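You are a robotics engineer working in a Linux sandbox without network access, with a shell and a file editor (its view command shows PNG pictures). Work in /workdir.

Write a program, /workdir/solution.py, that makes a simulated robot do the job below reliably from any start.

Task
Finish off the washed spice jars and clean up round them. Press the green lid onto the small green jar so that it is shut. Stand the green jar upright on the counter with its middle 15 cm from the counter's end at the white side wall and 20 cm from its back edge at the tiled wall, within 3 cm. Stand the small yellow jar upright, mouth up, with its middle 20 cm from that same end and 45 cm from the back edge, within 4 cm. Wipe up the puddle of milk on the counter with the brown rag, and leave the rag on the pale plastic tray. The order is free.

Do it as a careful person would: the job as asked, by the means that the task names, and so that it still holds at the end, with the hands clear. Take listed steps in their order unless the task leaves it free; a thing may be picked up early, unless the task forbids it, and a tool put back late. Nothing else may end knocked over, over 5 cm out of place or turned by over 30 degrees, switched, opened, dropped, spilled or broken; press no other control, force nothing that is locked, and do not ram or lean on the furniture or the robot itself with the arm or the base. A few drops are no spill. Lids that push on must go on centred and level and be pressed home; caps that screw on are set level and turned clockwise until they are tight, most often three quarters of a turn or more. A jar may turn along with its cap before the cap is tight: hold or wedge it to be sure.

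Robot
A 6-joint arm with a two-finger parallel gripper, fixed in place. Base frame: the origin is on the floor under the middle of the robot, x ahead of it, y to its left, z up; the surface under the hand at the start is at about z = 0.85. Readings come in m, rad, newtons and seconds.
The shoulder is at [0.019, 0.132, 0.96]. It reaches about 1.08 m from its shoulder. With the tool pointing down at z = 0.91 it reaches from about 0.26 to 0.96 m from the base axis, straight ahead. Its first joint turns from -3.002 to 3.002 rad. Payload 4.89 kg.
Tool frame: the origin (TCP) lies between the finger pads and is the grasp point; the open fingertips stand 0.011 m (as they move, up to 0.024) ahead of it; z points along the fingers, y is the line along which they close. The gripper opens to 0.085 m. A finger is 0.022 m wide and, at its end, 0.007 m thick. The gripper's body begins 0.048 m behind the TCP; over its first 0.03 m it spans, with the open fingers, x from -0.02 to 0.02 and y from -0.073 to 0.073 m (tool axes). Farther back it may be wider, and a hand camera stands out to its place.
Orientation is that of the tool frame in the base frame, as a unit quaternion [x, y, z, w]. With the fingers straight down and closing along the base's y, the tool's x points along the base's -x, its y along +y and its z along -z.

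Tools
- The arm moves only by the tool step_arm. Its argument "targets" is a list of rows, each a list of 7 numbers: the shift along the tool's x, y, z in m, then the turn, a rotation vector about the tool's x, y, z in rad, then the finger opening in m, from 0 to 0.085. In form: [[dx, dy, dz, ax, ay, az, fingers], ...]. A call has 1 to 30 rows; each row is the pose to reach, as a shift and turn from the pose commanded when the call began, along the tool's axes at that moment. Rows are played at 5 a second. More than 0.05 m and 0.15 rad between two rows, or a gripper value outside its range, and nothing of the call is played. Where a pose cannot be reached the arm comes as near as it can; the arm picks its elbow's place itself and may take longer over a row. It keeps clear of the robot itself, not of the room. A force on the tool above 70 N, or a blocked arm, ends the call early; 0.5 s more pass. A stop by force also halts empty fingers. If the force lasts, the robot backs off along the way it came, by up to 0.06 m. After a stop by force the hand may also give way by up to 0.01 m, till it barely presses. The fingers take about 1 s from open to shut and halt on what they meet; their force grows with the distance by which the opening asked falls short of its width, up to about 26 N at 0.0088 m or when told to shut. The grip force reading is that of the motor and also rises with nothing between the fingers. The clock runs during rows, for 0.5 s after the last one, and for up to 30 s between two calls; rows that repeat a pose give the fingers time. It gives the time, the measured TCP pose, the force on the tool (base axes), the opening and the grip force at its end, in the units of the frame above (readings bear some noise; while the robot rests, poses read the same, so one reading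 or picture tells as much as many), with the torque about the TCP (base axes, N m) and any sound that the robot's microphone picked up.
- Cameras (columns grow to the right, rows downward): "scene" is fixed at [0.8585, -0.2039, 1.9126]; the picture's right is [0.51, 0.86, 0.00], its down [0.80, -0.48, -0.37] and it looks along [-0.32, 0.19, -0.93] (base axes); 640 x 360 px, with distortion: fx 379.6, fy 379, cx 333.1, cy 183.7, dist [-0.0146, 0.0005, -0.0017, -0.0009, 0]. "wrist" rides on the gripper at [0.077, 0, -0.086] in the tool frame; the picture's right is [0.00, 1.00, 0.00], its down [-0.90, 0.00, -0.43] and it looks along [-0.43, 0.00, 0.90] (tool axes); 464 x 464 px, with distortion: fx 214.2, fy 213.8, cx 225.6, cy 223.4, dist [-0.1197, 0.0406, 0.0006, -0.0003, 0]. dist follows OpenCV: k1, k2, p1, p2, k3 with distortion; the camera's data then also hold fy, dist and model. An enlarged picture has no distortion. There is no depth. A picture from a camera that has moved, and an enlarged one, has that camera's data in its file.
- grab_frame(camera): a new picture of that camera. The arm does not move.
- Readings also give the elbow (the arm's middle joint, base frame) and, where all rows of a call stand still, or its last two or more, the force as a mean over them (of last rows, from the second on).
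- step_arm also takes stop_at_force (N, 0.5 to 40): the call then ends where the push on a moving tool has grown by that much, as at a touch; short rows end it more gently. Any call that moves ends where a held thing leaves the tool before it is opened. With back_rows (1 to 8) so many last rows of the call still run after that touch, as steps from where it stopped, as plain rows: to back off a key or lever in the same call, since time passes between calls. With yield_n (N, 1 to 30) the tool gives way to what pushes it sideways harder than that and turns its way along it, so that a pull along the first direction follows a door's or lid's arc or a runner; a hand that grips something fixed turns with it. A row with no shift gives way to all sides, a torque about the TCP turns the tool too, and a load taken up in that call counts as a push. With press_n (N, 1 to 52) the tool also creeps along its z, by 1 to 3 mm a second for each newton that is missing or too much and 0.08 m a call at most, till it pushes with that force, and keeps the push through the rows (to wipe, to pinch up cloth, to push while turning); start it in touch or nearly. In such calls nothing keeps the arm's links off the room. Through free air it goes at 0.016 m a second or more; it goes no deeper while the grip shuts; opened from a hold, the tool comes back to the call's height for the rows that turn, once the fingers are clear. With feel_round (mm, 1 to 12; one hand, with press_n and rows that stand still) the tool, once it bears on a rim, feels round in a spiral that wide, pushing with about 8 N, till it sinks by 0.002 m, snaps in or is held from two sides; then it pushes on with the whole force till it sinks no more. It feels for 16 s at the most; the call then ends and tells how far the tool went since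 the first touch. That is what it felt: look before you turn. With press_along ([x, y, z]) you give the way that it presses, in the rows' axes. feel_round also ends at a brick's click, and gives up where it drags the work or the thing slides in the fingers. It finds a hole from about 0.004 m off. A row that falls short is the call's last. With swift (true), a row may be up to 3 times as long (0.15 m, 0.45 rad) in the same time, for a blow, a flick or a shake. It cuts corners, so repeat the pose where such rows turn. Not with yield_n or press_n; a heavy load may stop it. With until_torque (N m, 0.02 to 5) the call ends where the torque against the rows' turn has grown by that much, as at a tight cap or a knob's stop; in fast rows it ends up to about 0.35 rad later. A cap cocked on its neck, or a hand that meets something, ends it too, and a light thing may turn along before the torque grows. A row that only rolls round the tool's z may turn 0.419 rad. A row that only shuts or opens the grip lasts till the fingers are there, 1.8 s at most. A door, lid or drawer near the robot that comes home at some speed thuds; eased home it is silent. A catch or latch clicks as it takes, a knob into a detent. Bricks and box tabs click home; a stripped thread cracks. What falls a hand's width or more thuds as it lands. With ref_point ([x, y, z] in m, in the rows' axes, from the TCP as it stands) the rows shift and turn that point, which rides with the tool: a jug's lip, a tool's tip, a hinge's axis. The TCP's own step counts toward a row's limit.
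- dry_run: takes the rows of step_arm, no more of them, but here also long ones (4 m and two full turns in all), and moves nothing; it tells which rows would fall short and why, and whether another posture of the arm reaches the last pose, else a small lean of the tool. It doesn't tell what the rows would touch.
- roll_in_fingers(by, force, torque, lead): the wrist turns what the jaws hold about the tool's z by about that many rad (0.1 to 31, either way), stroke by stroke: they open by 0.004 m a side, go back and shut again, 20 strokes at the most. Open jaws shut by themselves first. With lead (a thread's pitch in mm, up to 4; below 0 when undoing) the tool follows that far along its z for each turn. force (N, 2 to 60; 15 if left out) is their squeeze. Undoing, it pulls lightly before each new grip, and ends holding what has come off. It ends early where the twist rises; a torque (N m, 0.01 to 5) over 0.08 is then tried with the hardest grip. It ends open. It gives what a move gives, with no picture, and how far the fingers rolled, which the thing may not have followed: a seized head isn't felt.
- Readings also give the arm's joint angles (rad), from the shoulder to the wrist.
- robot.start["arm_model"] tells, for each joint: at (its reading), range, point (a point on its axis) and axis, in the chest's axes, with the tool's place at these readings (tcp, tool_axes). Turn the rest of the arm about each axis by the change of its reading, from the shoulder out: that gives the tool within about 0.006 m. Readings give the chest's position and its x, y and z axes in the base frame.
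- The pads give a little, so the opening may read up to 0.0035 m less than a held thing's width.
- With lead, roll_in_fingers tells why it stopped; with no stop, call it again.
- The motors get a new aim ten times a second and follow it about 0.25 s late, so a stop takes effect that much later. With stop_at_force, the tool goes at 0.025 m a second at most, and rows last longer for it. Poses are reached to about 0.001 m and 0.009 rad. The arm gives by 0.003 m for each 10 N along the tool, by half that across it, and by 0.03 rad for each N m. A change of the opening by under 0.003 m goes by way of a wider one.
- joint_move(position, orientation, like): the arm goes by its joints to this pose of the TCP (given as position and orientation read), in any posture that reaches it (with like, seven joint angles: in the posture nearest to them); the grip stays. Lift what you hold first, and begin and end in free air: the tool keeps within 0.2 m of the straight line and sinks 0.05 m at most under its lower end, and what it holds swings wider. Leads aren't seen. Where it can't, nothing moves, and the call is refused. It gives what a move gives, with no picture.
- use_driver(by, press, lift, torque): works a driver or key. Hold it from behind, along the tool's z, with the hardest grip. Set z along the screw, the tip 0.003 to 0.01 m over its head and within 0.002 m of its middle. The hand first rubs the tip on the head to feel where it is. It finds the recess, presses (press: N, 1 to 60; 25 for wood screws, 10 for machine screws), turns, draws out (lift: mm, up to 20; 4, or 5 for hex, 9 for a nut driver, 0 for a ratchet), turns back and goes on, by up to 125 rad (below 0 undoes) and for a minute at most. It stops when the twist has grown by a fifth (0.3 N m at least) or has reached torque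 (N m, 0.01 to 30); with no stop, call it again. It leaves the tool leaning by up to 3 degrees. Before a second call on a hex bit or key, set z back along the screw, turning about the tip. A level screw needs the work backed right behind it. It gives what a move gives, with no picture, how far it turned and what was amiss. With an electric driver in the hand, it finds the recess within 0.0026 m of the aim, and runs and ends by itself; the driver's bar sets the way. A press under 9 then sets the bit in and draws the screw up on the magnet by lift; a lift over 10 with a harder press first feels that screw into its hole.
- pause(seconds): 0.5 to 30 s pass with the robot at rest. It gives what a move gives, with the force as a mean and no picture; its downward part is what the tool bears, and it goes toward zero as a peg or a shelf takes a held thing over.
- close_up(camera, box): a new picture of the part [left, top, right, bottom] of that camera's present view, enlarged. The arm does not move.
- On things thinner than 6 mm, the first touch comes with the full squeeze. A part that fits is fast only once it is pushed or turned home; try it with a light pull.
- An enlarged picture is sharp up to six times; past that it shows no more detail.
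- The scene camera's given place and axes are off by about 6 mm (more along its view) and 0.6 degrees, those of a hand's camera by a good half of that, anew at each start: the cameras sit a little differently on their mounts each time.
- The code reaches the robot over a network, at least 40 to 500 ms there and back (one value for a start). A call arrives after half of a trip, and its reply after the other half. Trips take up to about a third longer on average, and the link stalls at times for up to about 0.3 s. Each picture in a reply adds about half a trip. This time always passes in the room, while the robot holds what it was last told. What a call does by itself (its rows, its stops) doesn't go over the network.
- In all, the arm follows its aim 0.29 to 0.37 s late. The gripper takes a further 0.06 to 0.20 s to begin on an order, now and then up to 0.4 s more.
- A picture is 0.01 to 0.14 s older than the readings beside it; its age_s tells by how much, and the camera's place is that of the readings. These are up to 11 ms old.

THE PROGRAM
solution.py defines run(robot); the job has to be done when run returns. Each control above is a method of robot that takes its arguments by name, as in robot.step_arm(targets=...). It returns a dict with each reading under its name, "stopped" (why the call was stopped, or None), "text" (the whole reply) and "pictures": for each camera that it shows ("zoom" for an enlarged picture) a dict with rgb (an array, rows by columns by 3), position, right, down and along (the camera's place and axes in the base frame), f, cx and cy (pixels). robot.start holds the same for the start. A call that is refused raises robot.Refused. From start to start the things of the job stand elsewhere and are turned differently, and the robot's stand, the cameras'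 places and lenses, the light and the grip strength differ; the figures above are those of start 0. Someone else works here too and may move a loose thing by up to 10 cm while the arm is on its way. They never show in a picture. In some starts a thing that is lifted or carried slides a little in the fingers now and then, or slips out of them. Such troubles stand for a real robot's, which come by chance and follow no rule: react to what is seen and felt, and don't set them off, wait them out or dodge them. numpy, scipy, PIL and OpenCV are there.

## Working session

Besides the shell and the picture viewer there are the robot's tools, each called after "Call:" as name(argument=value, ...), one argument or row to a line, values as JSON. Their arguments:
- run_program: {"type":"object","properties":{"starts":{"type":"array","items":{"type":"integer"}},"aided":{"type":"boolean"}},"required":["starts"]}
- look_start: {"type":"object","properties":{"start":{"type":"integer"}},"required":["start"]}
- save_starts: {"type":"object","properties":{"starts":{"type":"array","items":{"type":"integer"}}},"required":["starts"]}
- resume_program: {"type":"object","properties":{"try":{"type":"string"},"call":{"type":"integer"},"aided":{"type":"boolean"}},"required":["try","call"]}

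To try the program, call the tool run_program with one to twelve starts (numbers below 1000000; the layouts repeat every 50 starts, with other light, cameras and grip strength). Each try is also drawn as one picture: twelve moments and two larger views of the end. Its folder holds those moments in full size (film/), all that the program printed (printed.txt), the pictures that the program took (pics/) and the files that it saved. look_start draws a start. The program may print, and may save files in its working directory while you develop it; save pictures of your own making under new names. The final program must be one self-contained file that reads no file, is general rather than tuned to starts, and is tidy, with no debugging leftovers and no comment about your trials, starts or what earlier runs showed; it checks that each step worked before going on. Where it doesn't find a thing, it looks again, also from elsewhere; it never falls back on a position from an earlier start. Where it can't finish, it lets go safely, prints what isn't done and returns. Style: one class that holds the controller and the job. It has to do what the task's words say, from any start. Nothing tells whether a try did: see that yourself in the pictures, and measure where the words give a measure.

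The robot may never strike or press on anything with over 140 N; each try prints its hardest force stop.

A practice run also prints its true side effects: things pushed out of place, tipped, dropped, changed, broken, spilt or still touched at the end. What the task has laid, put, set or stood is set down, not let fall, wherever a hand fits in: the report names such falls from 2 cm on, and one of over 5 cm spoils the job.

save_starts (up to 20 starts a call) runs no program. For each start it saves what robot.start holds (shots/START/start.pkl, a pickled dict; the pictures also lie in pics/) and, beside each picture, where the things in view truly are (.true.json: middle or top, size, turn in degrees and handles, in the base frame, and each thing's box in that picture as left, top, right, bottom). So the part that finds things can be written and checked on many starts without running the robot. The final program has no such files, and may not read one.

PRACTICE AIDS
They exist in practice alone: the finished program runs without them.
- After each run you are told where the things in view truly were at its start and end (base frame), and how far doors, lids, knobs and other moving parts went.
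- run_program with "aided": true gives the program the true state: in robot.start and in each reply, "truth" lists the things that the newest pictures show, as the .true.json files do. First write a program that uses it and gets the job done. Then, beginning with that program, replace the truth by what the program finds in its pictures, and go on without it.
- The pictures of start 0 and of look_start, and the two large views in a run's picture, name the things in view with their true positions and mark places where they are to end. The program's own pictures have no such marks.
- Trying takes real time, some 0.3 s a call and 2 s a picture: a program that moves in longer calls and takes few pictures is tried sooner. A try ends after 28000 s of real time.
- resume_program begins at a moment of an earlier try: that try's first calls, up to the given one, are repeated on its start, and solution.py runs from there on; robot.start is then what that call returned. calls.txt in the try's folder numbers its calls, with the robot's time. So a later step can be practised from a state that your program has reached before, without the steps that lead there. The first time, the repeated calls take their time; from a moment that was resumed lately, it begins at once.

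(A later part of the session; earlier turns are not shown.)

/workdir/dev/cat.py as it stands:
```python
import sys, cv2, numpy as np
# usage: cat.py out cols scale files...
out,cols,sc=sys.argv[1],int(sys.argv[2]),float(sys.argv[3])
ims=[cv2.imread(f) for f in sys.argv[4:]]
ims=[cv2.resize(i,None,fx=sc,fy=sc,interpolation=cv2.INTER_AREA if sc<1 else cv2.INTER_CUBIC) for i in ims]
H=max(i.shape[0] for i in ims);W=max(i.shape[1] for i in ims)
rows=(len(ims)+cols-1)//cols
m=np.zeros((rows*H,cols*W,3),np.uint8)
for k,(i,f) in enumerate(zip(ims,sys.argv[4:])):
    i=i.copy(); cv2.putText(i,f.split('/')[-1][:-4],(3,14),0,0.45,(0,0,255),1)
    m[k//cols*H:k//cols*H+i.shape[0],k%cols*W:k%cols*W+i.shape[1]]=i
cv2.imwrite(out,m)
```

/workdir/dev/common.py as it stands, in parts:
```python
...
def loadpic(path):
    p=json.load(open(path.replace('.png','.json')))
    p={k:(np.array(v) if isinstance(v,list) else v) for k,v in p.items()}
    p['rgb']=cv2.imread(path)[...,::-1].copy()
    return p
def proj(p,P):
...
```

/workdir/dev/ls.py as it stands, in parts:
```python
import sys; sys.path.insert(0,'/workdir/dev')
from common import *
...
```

View /workdir/view/a.png

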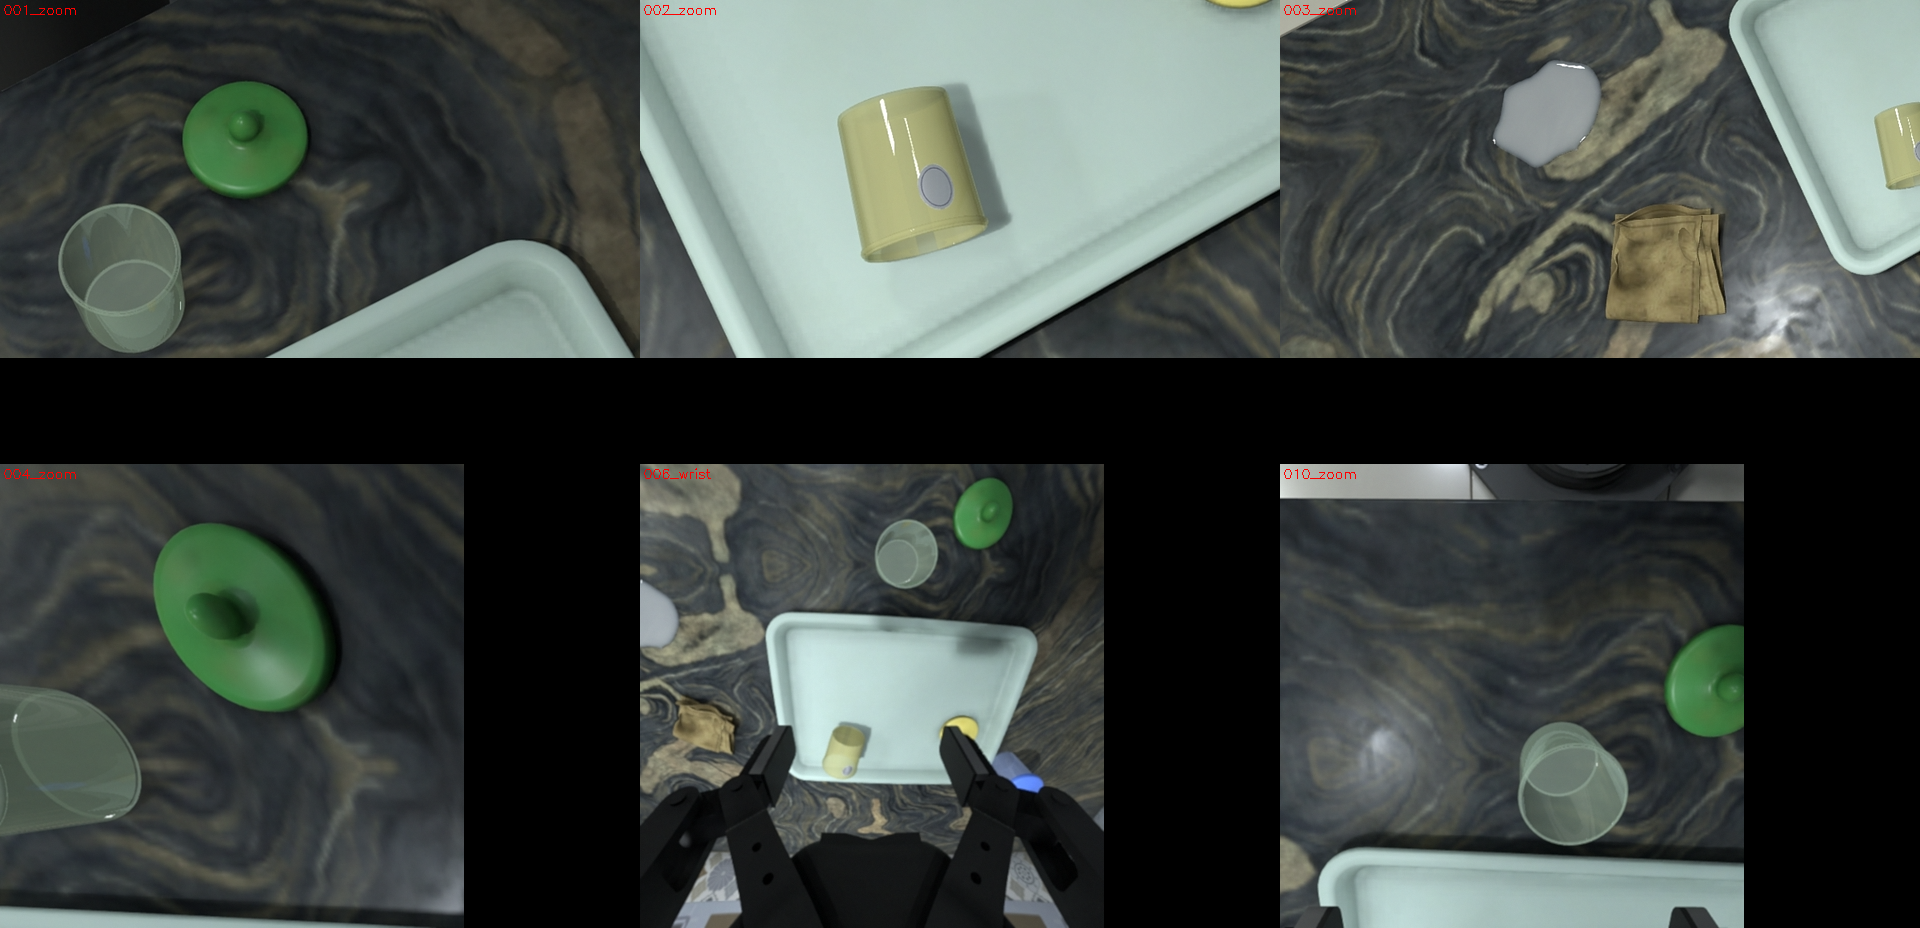

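```bash
cd /workdir; cat > dev/lib0.py <<'E'
import numpy as np, cv2
from scipy.spatial.transform import Rotation as Rot
np.set_printoptions(precision=4, suppress=True, linewidth=200)
UP=np.array([0,0,1.0])
def tool(yaw=0.0, lean=0.0):
    """yaw: heading of -x tool (away from camera); lean>0: tip swings toward heading (camera goes under)."""
    base=np.array([[-1,0,0],[0,1,0],[0,0,-1.0]])
    return Rot.from_rotvec([0,0,yaw]).as_matrix()@Rot.from_rotvec([0,-lean,0]).as_matrix()@base
class X:
    def __init__(s,robot):
        s.r=robot; s.take(robot.start); s.open=0.085; s.truth=robot.start.get('truth')
    def take(s,r):
        if 'position' in r:
            s.last=r; s.p=np.array(r['position']); s.R=Rot.from_quat(r['orientation']).as_matrix()
        if 'truth' in r: s.truth=r['truth']
        return r
    def say(s,tag,r=None):
        r=r or s.last
        extra=[l for l in r['text'].split('\n') if l.split(':')[0] not in ('clock','position','orientation','ft_force','wrist_torque','grip_width','gripper_force','joint angles','elbow','chest position','chest axes',"joints allow a turn about the tool's z of")]
        print(tag,'t',r['clock'],'p',r['position'],'F',r['ft_force'],'T',r['wrist_torque'],'w',r['grip_width'],'g',r['gripper_force'],'stop',r['stopped'],extra)
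    def go(s,p,R=None,w=None,v=0.03,a=0.1,hold=1,**kw):
        R=s.R if R is None else R
        if w is not None: s.open=w
        p=np.array(p,float)
        while True:
            d=s.R.T@(p-s.p); rv=Rot.from_matrix(s.R.T@R).as_rotvec()
            n=max(1,int(np.ceil(max(np.linalg.norm(d)/v,np.linalg.norm(rv)/a))))
            m=min(n,28)
            rows=[[*(d*k/n),*(rv*k/n),s.open] for k in range(1,m+1)]
            if m==n: rows+=[rows[-1]]*hold
            r=s.take(s.r.step_arm(targets=[[float(x) for x in q] for q in rows],**kw))
            if m==n or r['stopped']: return r
    def grip(s,w,n=2,**kw):
        s.open=w
        return s.take(s.r.step_arm(targets=[[0,0,0,0,0,0,w]]*n,**kw))
    def pic(s,c):
        r=s.take(s.r.grab_frame(camera=c)); return r['pictures'][c]
    def zoom(s,c,P,half,pic=None):
        p=pic or (s.r.start['pictures']['scene'] if c=='scene' and 'scene' in s.r.start.get('pictures',{}) else s.pic(c))
        d=np.array(P)-p['position']; z=d@p['along']
        x,y=d@p['right']/z,d@p['down']/z; r2=x*x+y*y; g=1+p['dist'][0]*r2+p['dist'][1]*r2*r2
        u,v=p['f']*x*g+p['cx'],p['f']*y*g+p['cy']; h=half*p['f']/z
        H,W=p['rgb'].shape[:2]; hw=h*W/H
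        box=[int(max(0,u-hw)),int(max(0,v-h)),int(min(W,u+hw)),int(min(H,v+h))]
        return s.take(s.r.close_up(camera=c,box=box))['pictures']['zoom']
    def show(s,*names):
        for t in s.truth or []:
            if t['name'] in names: print('   ',{k:v for k,v in t.items() if k not in('size','box')})
E
cat > dev/e1.py <<'E'
def run(robot):
    x=X(robot)
    lid=np.array([0.508,-0.02,0.85]); jar=np.array([0.53,0.184,0.85])
    # hand geometry from the scene camera
    x.go([0.6,-0.15,1.2],tool(np.pi/2,0)); x.say('a')
    x.go([0.7,-0.15,1.2],tool(np.pi/2,-1.2)); x.say('a')
    x.zoom('scene',x.p-0.1*x.R[:,2],0.16)
    x.go([0.7,-0.15,1.2],x.R@Rot.from_rotvec([0,0,1.57]).as_matrix()); x.say('a')
    x.zoom('scene',x.p-0.1*x.R[:,2],0.16)
    x.grip(0.0); x.say('shut')
    x.zoom('scene',x.p-0.1*x.R[:,2],0.16)
    x.grip(0.085)
    x.go([0.6,-0.1,1.1],tool(0,0)); x.say('a')
    # side views of the lid and jar
    x.go(lid+[-0.06,0,0.08],tool(0,0.35)); x.say('b')
    x.zoom('wrist',lid+[0,0,0.012],0.05)
    x.go(lid+[-0.04,0,0.14],tool(0,0.35))
    x.go(jar+[-0.07,0,0.14],tool(0,0.35))
    x.go(jar+[-0.07,0,0.08],tool(0,0.35)); x.say('b')
    x.zoom('wrist',jar+[0,0,0.032],0.055)
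    x.go(jar+[-0.07,0,0.14],tool(0,0.35))
    x.go(lid+[0,0,0.12],tool(0,0))
    x.go(lid+[0,0,0.05],tool(0,0)); x.say('over')
    x.zoom('wrist',lid+[0,0,0.012],0.06)
    # fingertip length at three openings, on a free bit of counter
    for w in (0.085,0.064,0.03,0.0):
        x.go([0.45,-0.15,0.90],w=w,hold=2); x.grip(w)
        x.go([0.45,-0.15,0.85],v=0.003,stop_at_force=3); x.say('touch %g'%w)
        x.go(x.p+[0,0,0.02])
    x.go([0.45,-0.15,1.0],w=0.085)
E
cat dev/lib0.py dev/e1.py > solution.py
```

```text
(no output)
```

Call:
run_program(
  starts=[5],
  aided=true,
)

```text
start 5: the program ran to its end; ended at 80 s after 39 calls; force stops 0; side effects: none; picture: runs/007_start5/film.png
truly, at the start (base frame, m): spice jar middle [0.53, 0.184, 0.882], turned 150.0 degrees; left counter corner top [0.8, 0.24, 0.85], turned -90.0 degrees; spice jar middle [0.821, -0.183, 0.879], turned -106.0 degrees; rag middle [0.679, -0.423, 0.856]; plastic tray top [0.765, -0.102, 0.853], turned -93.0 degrees; jar lid middle [0.508, -0.02, 0.865], turned -90.0 degrees; plastic tray middle [0.765, -0.102, 0.86], turned -93.0 degrees
truly, at the end (base frame, m): spice jar middle [0.53, 0.184, 0.882], turned 150.0 degrees; left counter corner top [0.8, 0.24, 0.85], turned -90.0 degrees; spice jar middle [0.821, -0.183, 0.879], turned -106.0 degrees; rag middle [0.679, -0.423, 0.856]; plastic tray top [0.765, -0.102, 0.853], turned -93.0 degrees; jar lid middle [0.508, -0.02, 0.865], turned -90.0 degrees; plastic tray middle [0.765, -0.102, 0.86], turned -93.0 degrees; jar lid middle [0.804, 0.006, 0.867], turned -90.0 degrees
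truly, parts that move: counter lamp switch turns from -8 (shut) to 8 (open) degrees: 8 at the start, 8 to 8 on the way, 8 at the end; room light switch turns from -8 (shut) to 8 (open) degrees: 8 at the start, 8 to 8 on the way, 8 at the end; socket switch turns from -8 (shut) to 8 (open) degrees: 8 at the start, 8 to 8 on the way, 8 at the end
 0.6, -0.3] T [0.0, 0.0, 0.03] w 0.0851 g 0.1 stop None ["out of reach, approached as far as the arm can: row 12 (row 12: the arm would meet the robot's body; short by 0.008 m and 0.087 rad)"]
a t 13.2 p [0.6997, -0.15, 1.2005] F [-0.6, -0.2, 0.5] T [0.0, -0.03, 0.04] w 0.0851 g 0.1 stop None []
shut t 16.7 p [0.6997, -0.15, 1.2004] F [0.3, 0.3, -0.2] T [-0.02, -0.05, -0.02] w 0.0 g 18.0 stop None ['mean force: [-0.08, -0.07, 0.04]']
a t 23.6 p [0.5989, -0.101, 1.1003] F [0.4, 0.5, 0.4] T [0.01, 0.0, -0.03] w 0.0848 g 0.1 stop None []
b t 26.8 p [0.4503, -0.0206, 0.9305] F [-0.1, -0.6, 0.3] T [0.02, 0.0, 0.03] w 0.0848 g 0.1 stop None []
b t 34.3 p [0.4596, 0.1832, 0.9295] F [-0.7, 0.1, 0.1] T [0.0, -0.02, 0.02] w 0.0848 g 0.0 stop None []
over t 42.4 p [0.5079, -0.0193, 0.9008] F [0.3, 0.0, 0.6] T [0.02, 0.01, 0.03] w 0.0848 g 0.0 stop None []
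touch 0.085 t 51.9 p [0.4509, -0.15, 0.8611] F [0.8, -0.1, -0.4] T [-0.04, 0.01, -0.04] w 0.0848 g 0.1 stop stopped in row 16: the force on the tool changed by as much as was asked; the commanded pose now lies on the row's line, as far along as the tool got ["stopped in row 16: the force on the tool changed by as much as was asked; the commanded pose now lies on the row's line, as far along as the tool got"]
touch 0.064 t 60.1 p [0.4493, -0.1503, 0.868] F [-0.3, -0.3, 1.7] T [0.02, 0.0, -0.04] w 0.0643 g 0.0 stop stopped in row 13: the force on the tool changed by as much as was asked; the commanded pose now lies on the row's line, as far along as the tool got ["stopped in row 13: the force on the tool changed by as much as was asked; the commanded pose now lies on the row's line, as far along as the tool got"]
touch 0.03 t 68.1 p [0.4503, -0.1504, 0.8735] F [-0.2, 0.3, -0.1] T [-0.03, -0.02, -0.02] w 0.03 g 0.1 stop stopped in row 11: the force on the tool changed by as much as was asked; the commanded pose now lies on the row's line, as far along as the tool got ["stopped in row 11: the force on the tool changed by as much as was asked; the commanded pose now lies on the row's line, as far along as the tool got"]
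touch 0 t 76.1 p [0.4492, -0.1495, 0.8738] F [0.1, -0.9, 0.4] T [0.01, 0.0, -0.02] w 0.0004 g 19.9 stop stopped in row 11: the force on the tool changed by as much as was asked; the commanded pose now lies on the row's line, as far along as the tool got ["stopped in row 11: the force on the tool changed by as much as was asked; the commanded pose now lies on the row's line, as far along as the tool got"]
```

```bash
cd /workdir; p=runs/007_start5/pics; ls $p; python3 dev/cat.py view/a.png 3 1 $p/*zoom.png; cut -c1-250 runs/007_start5/printed.txt | head -3
```

```text
000_scene.json
000_scene.png
000_wrist.json
000_wrist.png
004_zoom.json
004_zoom.png
007_zoom.json
007_zoom.png
009_zoom.json
009_zoom.png
015_wrist.json
015_wrist.png
016_zoom.json
016_zoom.png
021_wrist.json
021_wrist.png
022_zoom.json
022_zoom.png
027_wrist.json
027_wrist.png
028_zoom.json
028_zoom.png
a t 4.4 p [0.6003, -0.15, 1.2] F [0.3, 0.6, -0.8] T [-0.02, -0.02, 0.01] w 0.0851 g 0.1 stop None []
a t 8.0 p [0.6843, -0.1489, 1.1999] F [0.0, 0.6, -0.3] T [0.0, 0.0, 0.03] w 0.0851 g 0.1 stop None ["out of reach, approached as far as the arm can: row 12 (row 12: the arm would meet the robot's body; short by 0.008 m and 0.087 rad)"]
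a t 13.2 p [0.6997, -0.15, 1.2005] F [-0.6, -0.2, 0.5] T [0.0, -0.03, 0.04] w 0.0851 g 0.1 stop None []
```

View /workdir/view/a.png

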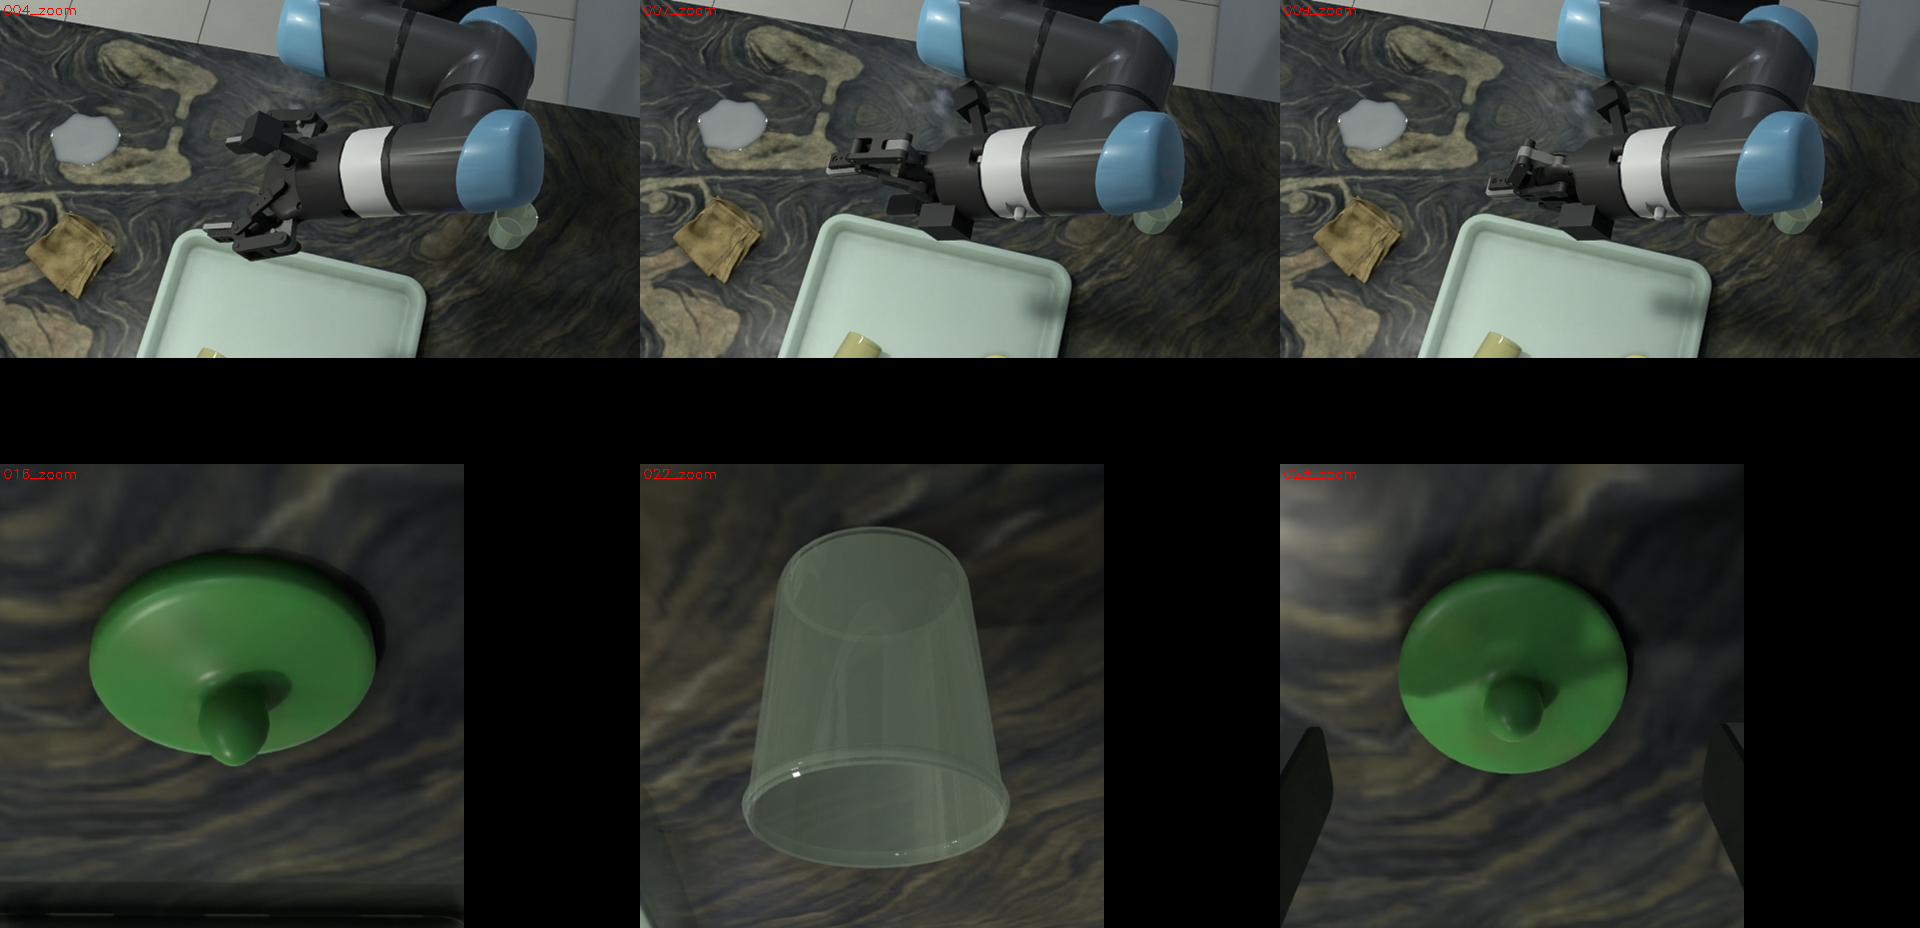

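```bash
cd /workdir; cat > dev/v1.py <<'E'
import sys; sys.path.insert(0,'/workdir/dev')
from common import *
from lib0 import *
p=loadpic('runs/007_start5/pics/007_zoom.png')
R0=tool(np.pi/2,-1.2+0.087); R=R0@Rot.from_rotvec([0,0,1.57]).as_matrix(); t=np.array([0.6997,-0.15,1.2005])
# rectify on the tool's x-z plane
res=0.0004
zs=np.arange(0.05,-0.35,-res); xs=np.arange(0.15,-0.12,-res)
Xg,Zg=np.meshgrid(xs,zs,indexing='ij')
uv=proj(p,t+Xg[...,None]*R[:,0]+Zg[...,None]*R[:,2]).astype(np.float32)
im=np.clip(cv2.remap(p['rgb'],uv[...,0],uv[...,1],cv2.INTER_CUBIC)*1.8,0,255).astype(np.uint8)
for z in np.arange(0.04,-0.35,-0.02):
    c=int((0.05-z)/res); cv2.line(im,(c,0),(c,im.shape[0]),(255,255,0) if abs(z)>1e-6 else (255,0,0),1); cv2.putText(im,'%d'%round(z*1000),(c,12),0,0.4,(255,255,255),1)
for x in np.arange(0.14,-0.12,-0.02):
    c=int((0.15-x)/res); cv2.line(im,(0,c),(im.shape[1],c),(255,255,0) if abs(x)>1e-6 else (255,0,0),1); cv2.putText(im,'%d'%round(x*1000),(0,c),0,0.4,(255,255,255),1)
# profiles of lid and jar in the vertical plane through their axes
outs=[]
for f,c in (('016',[0.508,-0.02]),('022',[0.53,0.184])):
    p=loadpic(f'runs/007_start5/pics/{f}_zoom.png'); r2=0.000125
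    zs=np.arange(0.93,0.8456,-r2); ys=np.arange(-0.04,0.04,r2)
    Z,Y=np.meshgrid(zs,ys,indexing='ij')
    uv=proj(p,np.stack([0*Y+c[0],Y+c[1],Z],-1)).astype(np.float32)
    o=np.clip(cv2.remap(p['rgb'],uv[...,0],uv[...,1],cv2.INTER_CUBIC)*1.8,0,255).astype(np.uint8)
    for z in np.arange(0.85,0.93,0.01): cv2.line(o,(0,int((0.93-z)/r2)),(640,int((0.93-z)/r2)),(255,255,0),1)
    for y in np.arange(-0.03,0.035,0.01): cv2.line(o,(int((y+.04)/r2),0),(int((y+.04)/r2),700),(255,255,0),1)
    outs.append(o[:675,:640])
cv2.imwrite('view/a.png',im[...,::-1]); cv2.imwrite('view/b.png',np.hstack(outs)[...,::-1])
E
python3 dev/v1.py
```

```text
(no output)
```

View /workdir/view/a.png

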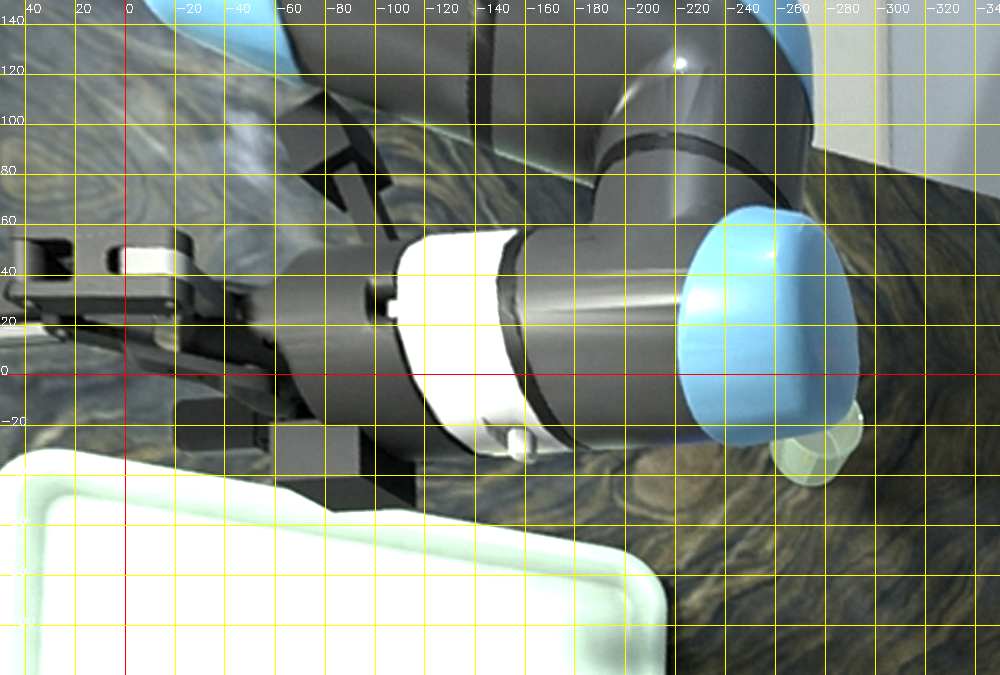

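View /workdir/view/b.png

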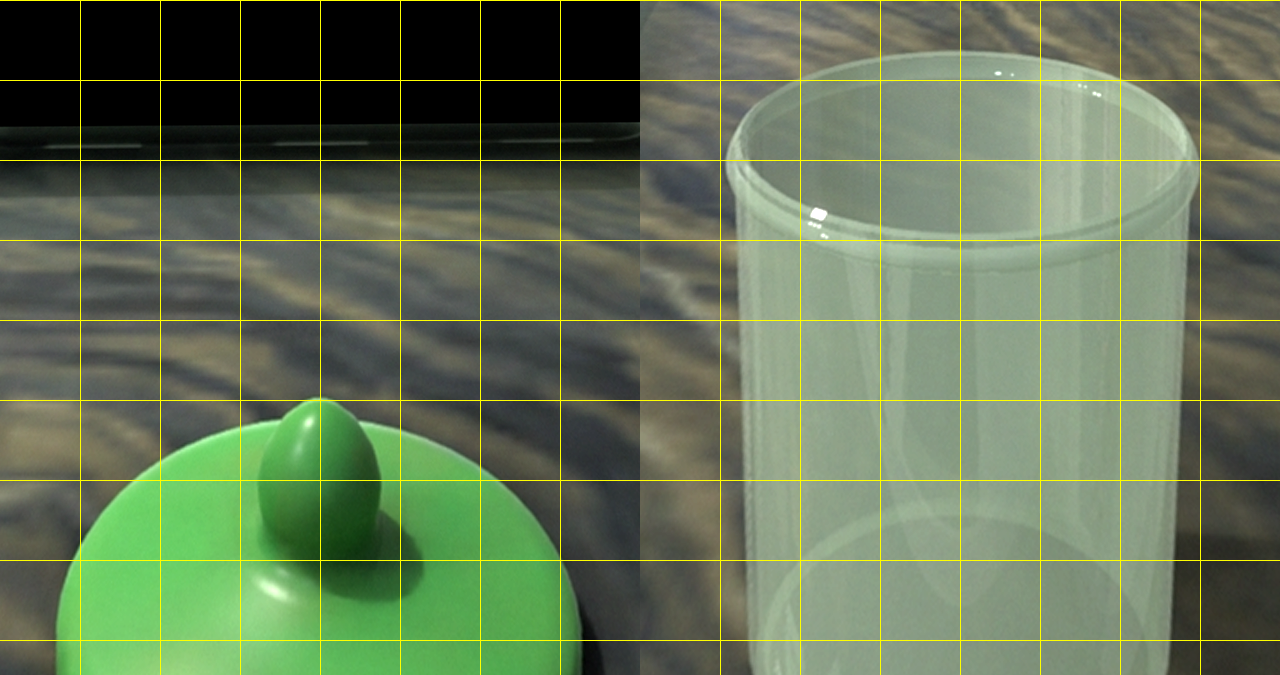

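```bash
cd /workdir; cat > dev/e2.py <<'E'
def run(robot):
    x=X(robot)
    lid=np.array([0.508,-0.02,0.85]); jar=np.array([0.53,0.184,0.85])
    x.go(lid+[0,0,0.12],tool(0,0),w=0.05,hold=2)
    x.go(lid+[0,0,0.040],v=0.02,hold=2); x.say('at knob')
    x.grip(0.0); x.say('gripped')
    x.zoom('wrist',lid+[0,0,0.012],0.05)
    x.go(lid+[0,0,0.14],v=0.02); x.say('lifted')
    x.zoom('wrist',x.p-[0,0,0.03],0.05); x.show('jar lid')
    x.go(jar+[0.002,0.002,0.125],v=0.02,hold=2); x.say('over')
    x.zoom('wrist',x.p-[0,0,0.04],0.05); x.show('jar lid','spice jar')
    x.go(x.p-[0,0,0.035],v=0.003,stop_at_force=3); x.say('touch')
    x.zoom('wrist',x.p-[0,0,0.04],0.05); x.show('jar lid','spice jar')
    x.grip(0.0,n=10,press_n=30,feel_round=4); x.say('feel')
    x.zoom('wrist',x.p-[0,0,0.04],0.05); x.show('jar lid','spice jar')
    x.grip(0.0,n=10,press_n=40); x.say('press')
    x.zoom('wrist',x.p-[0,0,0.04],0.05); x.show('jar lid','spice jar')
    x.go(x.p+[0,0,0.03],v=0.005); x.say('lift')
    x.zoom('wrist',x.p-[0,0,0.04],0.05); x.show('jar lid','spice jar')
    x.take(robot.pause(seconds=3)); x.say('weigh')
    x.go(x.p-[0,0,0.035],v=0.003,stop_at_force=3); x.say('touch')
    x.grip(0.05); x.go(x.p+[0,0,0.1])
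    x.zoom('wrist',jar+[0,0,0.06],0.06); x.show('jar lid','spice jar')
    # rag
    rag=np.array([0.679,-0.423,0.85])
    x.go(rag+[0,0,0.15],tool(0,0),w=0.07,hold=2)
    x.zoom('wrist',rag,0.09); x.show('rag')
    x.zoom('scene',[0.58,-0.44,0.85],0.16)
    x.go(rag+[0,0,0.045],hold=2)
    x.go(rag+[0,0,0.01],v=0.003,stop_at_force=4); x.say('touch rag')
    x.grip(0.0,n=8,press_n=6); x.say('pinch')
    x.zoom('wrist',rag,0.09); x.show('rag')
    x.go(x.p+[0,0,0.1],v=0.015); x.say('lift')
    x.pic('wrist'); x.show('rag')
    x.zoom('scene',[0.58,-0.44,0.85],0.16)
E
cat dev/lib0.py dev/e2.py > solution.py
```

```text
(no output)
```

Call:
run_program(
  starts=[5],
  aided=true,
)

```text
start 5: the program ran to its end; ended at 77 s after 41 calls; force stops 0; side effects: rag is still touched; rag was laid on the spill, not wiped over it; picture: runs/008_start5/film.png
truly, at the start (base frame, m): spice jar middle [0.53, 0.184, 0.882], turned 150.0 degrees; left counter corner top [0.8, 0.24, 0.85], turned -90.0 degrees; spice jar middle [0.821, -0.183, 0.879], turned -106.0 degrees; rag middle [0.679, -0.423, 0.856]; plastic tray top [0.765, -0.102, 0.853], turned -93.0 degrees; jar lid middle [0.508, -0.02, 0.865], turned -90.0 degrees; plastic tray middle [0.765, -0.102, 0.86], turned -93.0 degrees
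truly, at the end (base frame, m): spice jar middle [0.529, 0.183, 0.882], turned 146.0 degrees; left counter corner top [0.8, 0.24, 0.85], turned -90.0 degrees; spice jar middle [0.821, -0.183, 0.879], turned -106.0 degrees; rag middle [0.679, -0.423, 0.958]; plastic tray top [0.765, -0.102, 0.853], turned -93.0 degrees; spice jar middle [0.998, -0.4, 0.882], turned -90.0 degrees; plastic tray middle [0.765, -0.102, 0.86], turned -93.0 degrees; jar lid middle [0.588, -0.805, 0.865], turned -90.0 degrees
truly, parts that move: socket switch turns from -8 (shut) to 8 (open) degrees: 8 at the start, 8 to 8 on the way, 8 at the end; counter lamp switch turns from -8 (shut) to 8 (open) degrees: 8 at the start, 8 to 8 on the way, 8 at the end; room light switch turns from -8 (shut) to 8 (open) degrees: 8 at the start, 8 to 8 on the way, 8 at the end
.821, -0.183, 0.879], 'yaw': -106.0, 'tilt': 88, 'foot_top_z': [0.846, 0.913]}
    {'name': 'jar lid', 'centre': [0.529, 0.182, 0.936], 'yaw': -89.0, 'tilt': 0, 'foot_top_z': [0.921, 0.951]}
    {'name': 'jar lid', 'centre': [0.804, 0.006, 0.867], 'yaw': -90.0, 'tilt': 0, 'foot_top_z': [0.853, 0.882]}
weigh t 45.8 p [0.5308, 0.1822, 0.9578] F [0.3, -0.5, -0.3] T [0.03, -0.01, -0.02] w 0.015 g 24.9 stop None ['mean force: [0.07, -0.05, -0.15]']
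touch t 48.1 p [0.5309, 0.1827, 0.9455] F [0.1, 0.8, 0.8] T [0.0, -0.02, 0.01] w 0.015 g 24.5 stop stopped in row 7: the force on the tool changed by as much as was asked; the commanded pose now lies on the row's line, as far along as the tool got ["stopped in row 7: the force on the tool changed by as much as was asked; the commanded pose now lies on the row's line, as far along as the tool got"]
    {'name': 'spice jar', 'centre': [0.529, 0.183, 0.882], 'yaw': 146.0, 'tilt': 0, 'foot_top_z': [0.85, 0.914]}
    {'name': 'spice jar', 'centre': [0.821, -0.183, 0.879], 'yaw': -106.0, 'tilt': 88, 'foot_top_z': [0.846, 0.913]}
    {'name': 'jar lid', 'centre': [0.529, 0.183, 0.924], 'yaw': -89.0, 'tilt': 0, 'foot_top_z': [0.909, 0.938]}
    {'name': 'jar lid', 'centre': [0.804, 0.006, 0.867], 'yaw': -90.0, 'tilt': 0, 'foot_top_z': [0.853, 0.882]}
    {'name': 'rag', 'centre': [0.679, -0.423, 0.856], 'corners': [[0.745, -0.394, 0.852], [0.669, -0.359, 0.868], [0.619, -0.441, 0.857], [0.695, -0.483, 0.854]], 'top_z': 0.872}
touch rag t 67.0 p [0.679, -0.4223, 0.8714] F [-0.2, -0.7, 0.5] T [-0.01, 0.01, 0.0] w 0.0703 g 0.4 stop stopped in row 12: the force on the tool changed by as much as was asked; the commanded pose now lies on the row's line, as far along as the tool got ["stopped in row 12: the force on the tool changed by as much as was asked; the commanded pose now lies on the row's line, as far along as the tool got"]
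pinch t 71.7 p [0.6799, -0.4222, 0.8794] F [-0.7, -0.7, 6.3] T [0.0, -0.01, 0.01] w 0.0072 g 22.1 stop None ['mean force: [-0.11, -0.03, 6.46]']
    {'name': 'rag', 'centre': [0.679, -0.423, 0.862], 'corners': [[0.741, -0.407, 0.855], [0.63, -0.41, 0.87], [0.621, -0.438, 0.852], [0.723, -0.434, 0.871]], 'top_z': 0.884}
lift t 75.8 p [0.6795, -0.4226, 0.977] F [0.1, -0.1, -0.6] T [0.03, 0.01, -0.04] w 0.0066 g 21.1 stop None []
    {'name': 'rag', 'centre': [0.679, -0.423, 0.958], 'corners': [[0.741, -0.407, 0.949], [0.629, -0.411, 0.967], [0.632, -0.443, 0.97], [0.723, -0.433, 0.968]], 'top_z': 0.981}
```

```bash
cd /workdir; r=runs/008_start5; grep -v "0.821\|0.804" $r/printed.txt | cut -c1-420; python3 dev/cat.py view/a.png 4 0.75 $r/pics/*zoom.png
```

```text
at knob t 5.6 p [0.5089, -0.0195, 0.8912] F [0.1, -0.3, 0.0] T [0.0, 0.03, -0.02] w 0.0505 g 0.0 stop None ['mean force: [0.5, -0.14, -0.28]']
gripped t 7.7 p [0.5088, -0.0195, 0.8912] F [0.1, 0.4, -0.2] T [-0.01, 0.02, 0.0] w 0.015 g 25.4 stop None ['mean force: [0.04, -0.02, -0.14]']
lifted t 11.4 p [0.5081, -0.021, 0.9907] F [0.2, -0.6, -1.3] T [-0.02, 0.0, 0.0] w 0.015 g 24.7 stop None []
    {'name': 'jar lid', 'centre': [0.507, -0.021, 0.964], 'yaw': -90.0, 'tilt': 0, 'foot_top_z': [0.95, 0.979]}
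    {'name': 'jar lid', 'centre': [0.88, 0.111, 0.924], 'yaw': -90.0, 'tilt': 0, 'foot_top_z': [0.909, 0.938]}
over t 16.4 p [0.5309, 0.1874, 0.975] F [-0.4, 0.2, 0.1] T [0.02, 0.01, 0.0] w 0.015 g 24.4 stop None ['mean force: [-0.07, 0.56, 0.1]']
    {'name': 'spice jar', 'centre': [0.53, 0.184, 0.882], 'yaw': 150.0, 'tilt': 0, 'foot_top_z': [0.85, 0.914]}
    {'name': 'jar lid', 'centre': [0.53, 0.187, 0.949], 'yaw': -90.0, 'tilt': 0, 'foot_top_z': [0.934, 0.964]}
touch t 20.5 p [0.5314, 0.1871, 0.9546] F [0.5, 0.5, 0.7] T [0.02, -0.04, -0.02] w 0.015 g 24.7 stop stopped in row 9: the force on the tool changed by as much as was asked; the commanded pose now lies on the row's line, as far along as the tool got ["stopped in row 9: the force on the tool changed by as much as was asked; the commanded pose now lies on the row's line, as far along as the tool got"]
    {'name': 'spice jar', 'centre': [0.53, 0.184, 0.882], 'yaw': 150.0, 'tilt': 0, 'foot_top_z': [0.85, 0.914]}
    {'name': 'jar lid', 'centre': [0.531, 0.187, 0.929], 'yaw': -90.0, 'tilt': 1, 'foot_top_z': [0.913, 0.944]}
feel t 32.0 p [0.5305, 0.1825, 0.9457] F [-0.1, -0.2, 2.4] T [-0.02, 0.02, -0.01] w 0.015 g 24.9 stop stopped in row 10: it sank and bears again, or is held from two sides; the commanded pose is now the measured one ['mean force: [-0.48, -0.35, 9.31]', 'the tool went since the first touch: [-0.0012, -0.0046, -0.0089]', 'heard: snap', 'stopped in row 10: it sank and bears again, or is held from two sides; the commande
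    {'name': 'spice jar', 'centre': [0.529, 0.182, 0.882], 'yaw': 146.0, 'tilt': 0, 'foot_top_z': [0.85, 0.914]}
    {'name': 'jar lid', 'centre': [0.529, 0.182, 0.924], 'yaw': -89.0, 'tilt': 0, 'foot_top_z': [0.909, 0.938]}
press t 36.5 p [0.532, 0.1824, 0.9449] F [-2.7, -0.4, 40.6] T [-0.04, 0.11, 0.0] w 0.015 g 24.5 stop None ['mean force: [-4.14, -0.19, 33.4]']
    {'name': 'spice jar', 'centre': [0.531, 0.182, 0.882], 'yaw': 146.0, 'tilt': 0, 'foot_top_z': [0.849, 0.914]}
    {'name': 'jar lid', 'centre': [0.531, 0.182, 0.923], 'yaw': -89.0, 'tilt': 0, 'foot_top_z': [0.908, 0.938]}
lift t 40.6 p [0.5308, 0.1822, 0.9578] F [0.5, -0.5, -0.3] T [-0.02, 0.03, -0.02] w 0.015 g 25.0 stop None []
    {'name': 'spice jar', 'centre': [0.529, 0.182, 0.895], 'yaw': 146.0, 'tilt': 0, 'foot_top_z': [0.862, 0.927]}
    {'name': 'jar lid', 'centre': [0.529, 0.182, 0.936], 'yaw': -89.0, 'tilt': 0, 'foot_top_z': [0.921, 0.951]}
weigh t 45.8 p [0.5308, 0.1822, 0.9578] F [0.3, -0.5, -0.3] T [0.03, -0.01, -0.02] w 0.015 g 24.9 stop None ['mean force: [0.07, -0.05, -0.15]']
touch t 48.1 p [0.5309, 0.1827, 0.9455] F [0.1, 0.8, 0.8] T [0.0, -0.02, 0.01] w 0.015 g 24.5 stop stopped in row 7: the force on the tool changed by as much as was asked; the commanded pose now lies on the row's line, as far along as the tool got ["stopped in row 7: the force on the tool changed by as much as was asked; the commanded pose now lies on the row's line, as far along as the tool got"]
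    {'name': 'spice jar', 'centre': [0.529, 0.183, 0.882], 'yaw': 146.0, 'tilt': 0, 'foot_top_z': [0.85, 0.914]}
    {'name': 'jar lid', 'centre': [0.529, 0.183, 0.924], 'yaw': -89.0, 'tilt': 0, 'foot_top_z': [0.909, 0.938]}
    {'name': 'rag', 'centre': [0.679, -0.423, 0.856], 'corners': [[0.745, -0.394, 0.852], [0.669, -0.359, 0.868], [0.619, -0.441, 0.857], [0.695, -0.483, 0.854]], 'top_z': 0.872}
touch rag t 67.0 p [0.679, -0.4223, 0.8714] F [-0.2, -0.7, 0.5] T [-0.01, 0.01, 0.0] w 0.0703 g 0.4 stop stopped in row 12: the force on the tool changed by as much as was asked; the commanded pose now lies on the row's line, as far along as the tool got ["stopped in row 12: the force on the tool changed by as much as was asked; the commanded pose now lies on the row's line, as far along as the tool got"]
pinch t 71.7 p [0.6799, -0.4222, 0.8794] F [-0.7, -0.7, 6.3] T [0.0, -0.01, 0.01] w 0.0072 g 22.1 stop None ['mean force: [-0.11, -0.03, 6.46]']
    {'name': 'rag', 'centre': [0.679, -0.423, 0.862], 'corners': [[0.741, -0.407, 0.855], [0.63, -0.41, 0.87], [0.621, -0.438, 0.852], [0.723, -0.434, 0.871]], 'top_z': 0.884}
lift t 75.8 p [0.6795, -0.4226, 0.977] F [0.1, -0.1, -0.6] T [0.03, 0.01, -0.04] w 0.0066 g 21.1 stop None []
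    {'name': 'rag', 'centre': [0.679, -0.423, 0.958], 'corners': [[0.741, -0.407, 0.949], [0.629, -0.411, 0.967], [0.632, -0.443, 0.97], [0.723, -0.433, 0.968]], 'top_z': 0.981}
```

View /workdir/view/a.png

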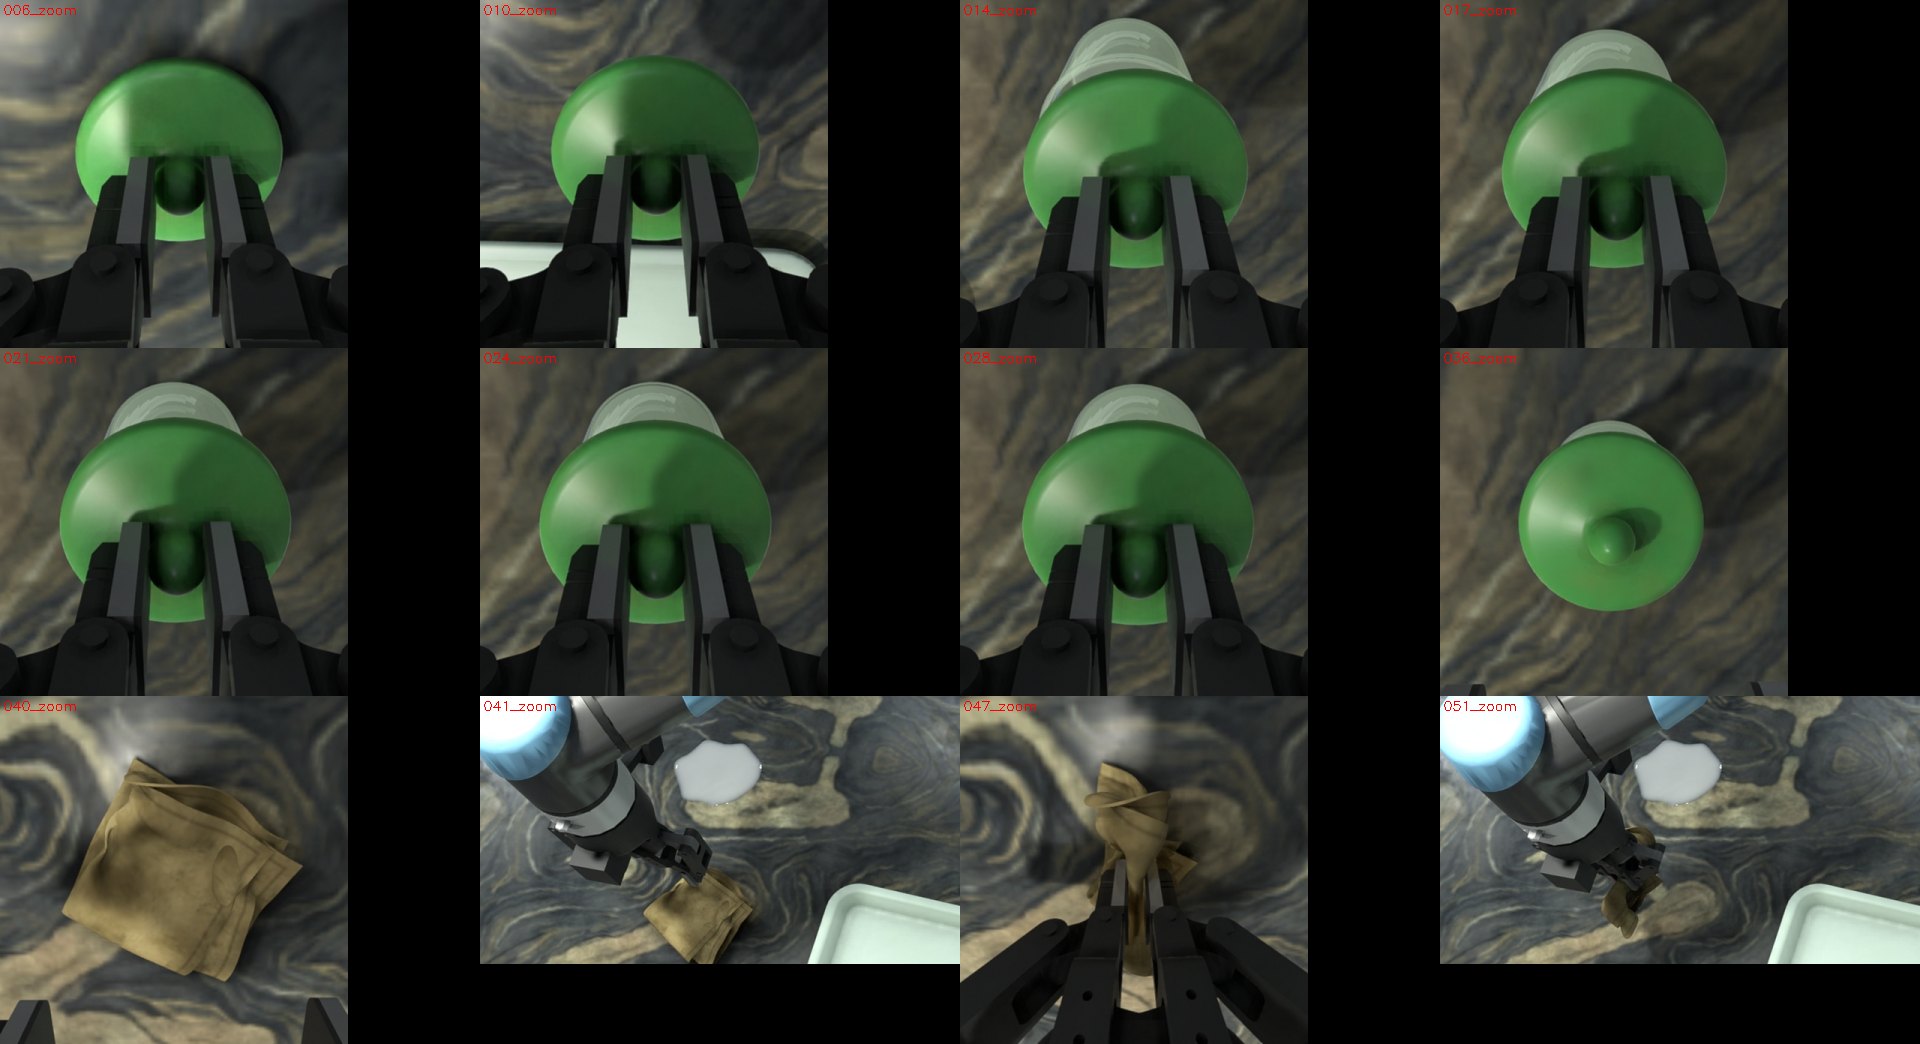

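```bash
cd /workdir; tail -5 runs/008_start5/calls.txt; cat > dev/e3.py <<'E'
import pickle
def run(robot):
    x=X(robot); x.open=0.0
    x.take(robot.pause(seconds=0.5))
    sc=x.pic('scene')
    pud=np.array([0.505,-0.469,0.85])
    def look():
        p=x.p.copy()
        x.go([0.5,-0.2,1.0]); x.zoom('scene',pud,0.11,pic=sc); x.show('rag')
    x.go(pud+[0,0.085,0.09],tool(0,0))
    x.go(pud+[0,0.085,0.05],hold=2)
    x.go(pud+[0,0.085,0.02],v=0.003,stop_at_force=3); x.say('touch')
    x.go(x.p+[0,-0.17,0],v=0.012,press_n=6); x.say('wipe1')
    x.pic('wrist')
    x.go(x.p+[0,0,0.06]); look()
    x.go(pud+[0,-0.085,0.09],tool(0,0))
    x.go(pud+[0,-0.085,0.05],hold=2)
    x.go(pud+[0,-0.085,0.02],v=0.003,stop_at_force=3); x.say('touch')
    x.go(x.p+[0,0.17,0],v=0.012,press_n=6); x.say('wipe2')
    x.pic('wrist')
    x.go(x.p+[0,0,0.06]); look()
    x.go(pud+[0,0.085,0.09],tool(0,0))
    x.go(pud+[0,0.085,0.05],hold=2)
    x.go(pud+[0,0.085,0.02],v=0.003,stop_at_force=3); x.say('touch')
    x.go(x.p+[0,-0.17,0],v=0.006,press_n=6); x.say('wipe3')
    x.pic('wrist')
    x.go(x.p+[0,0,0.06]); look()
E
sed -i "s/s.r=robot; s.take(robot.start)/s.r=robot; s.take(robot.start)/" dev/lib0.py; cat dev/lib0.py dev/e3.py > solution.py
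```

```text
37 72.2 s grab_frame
38 72.9 s close_up
39 75.8 s step_arm
40 76.2 s grab_frame
41 76.9 s close_up
```

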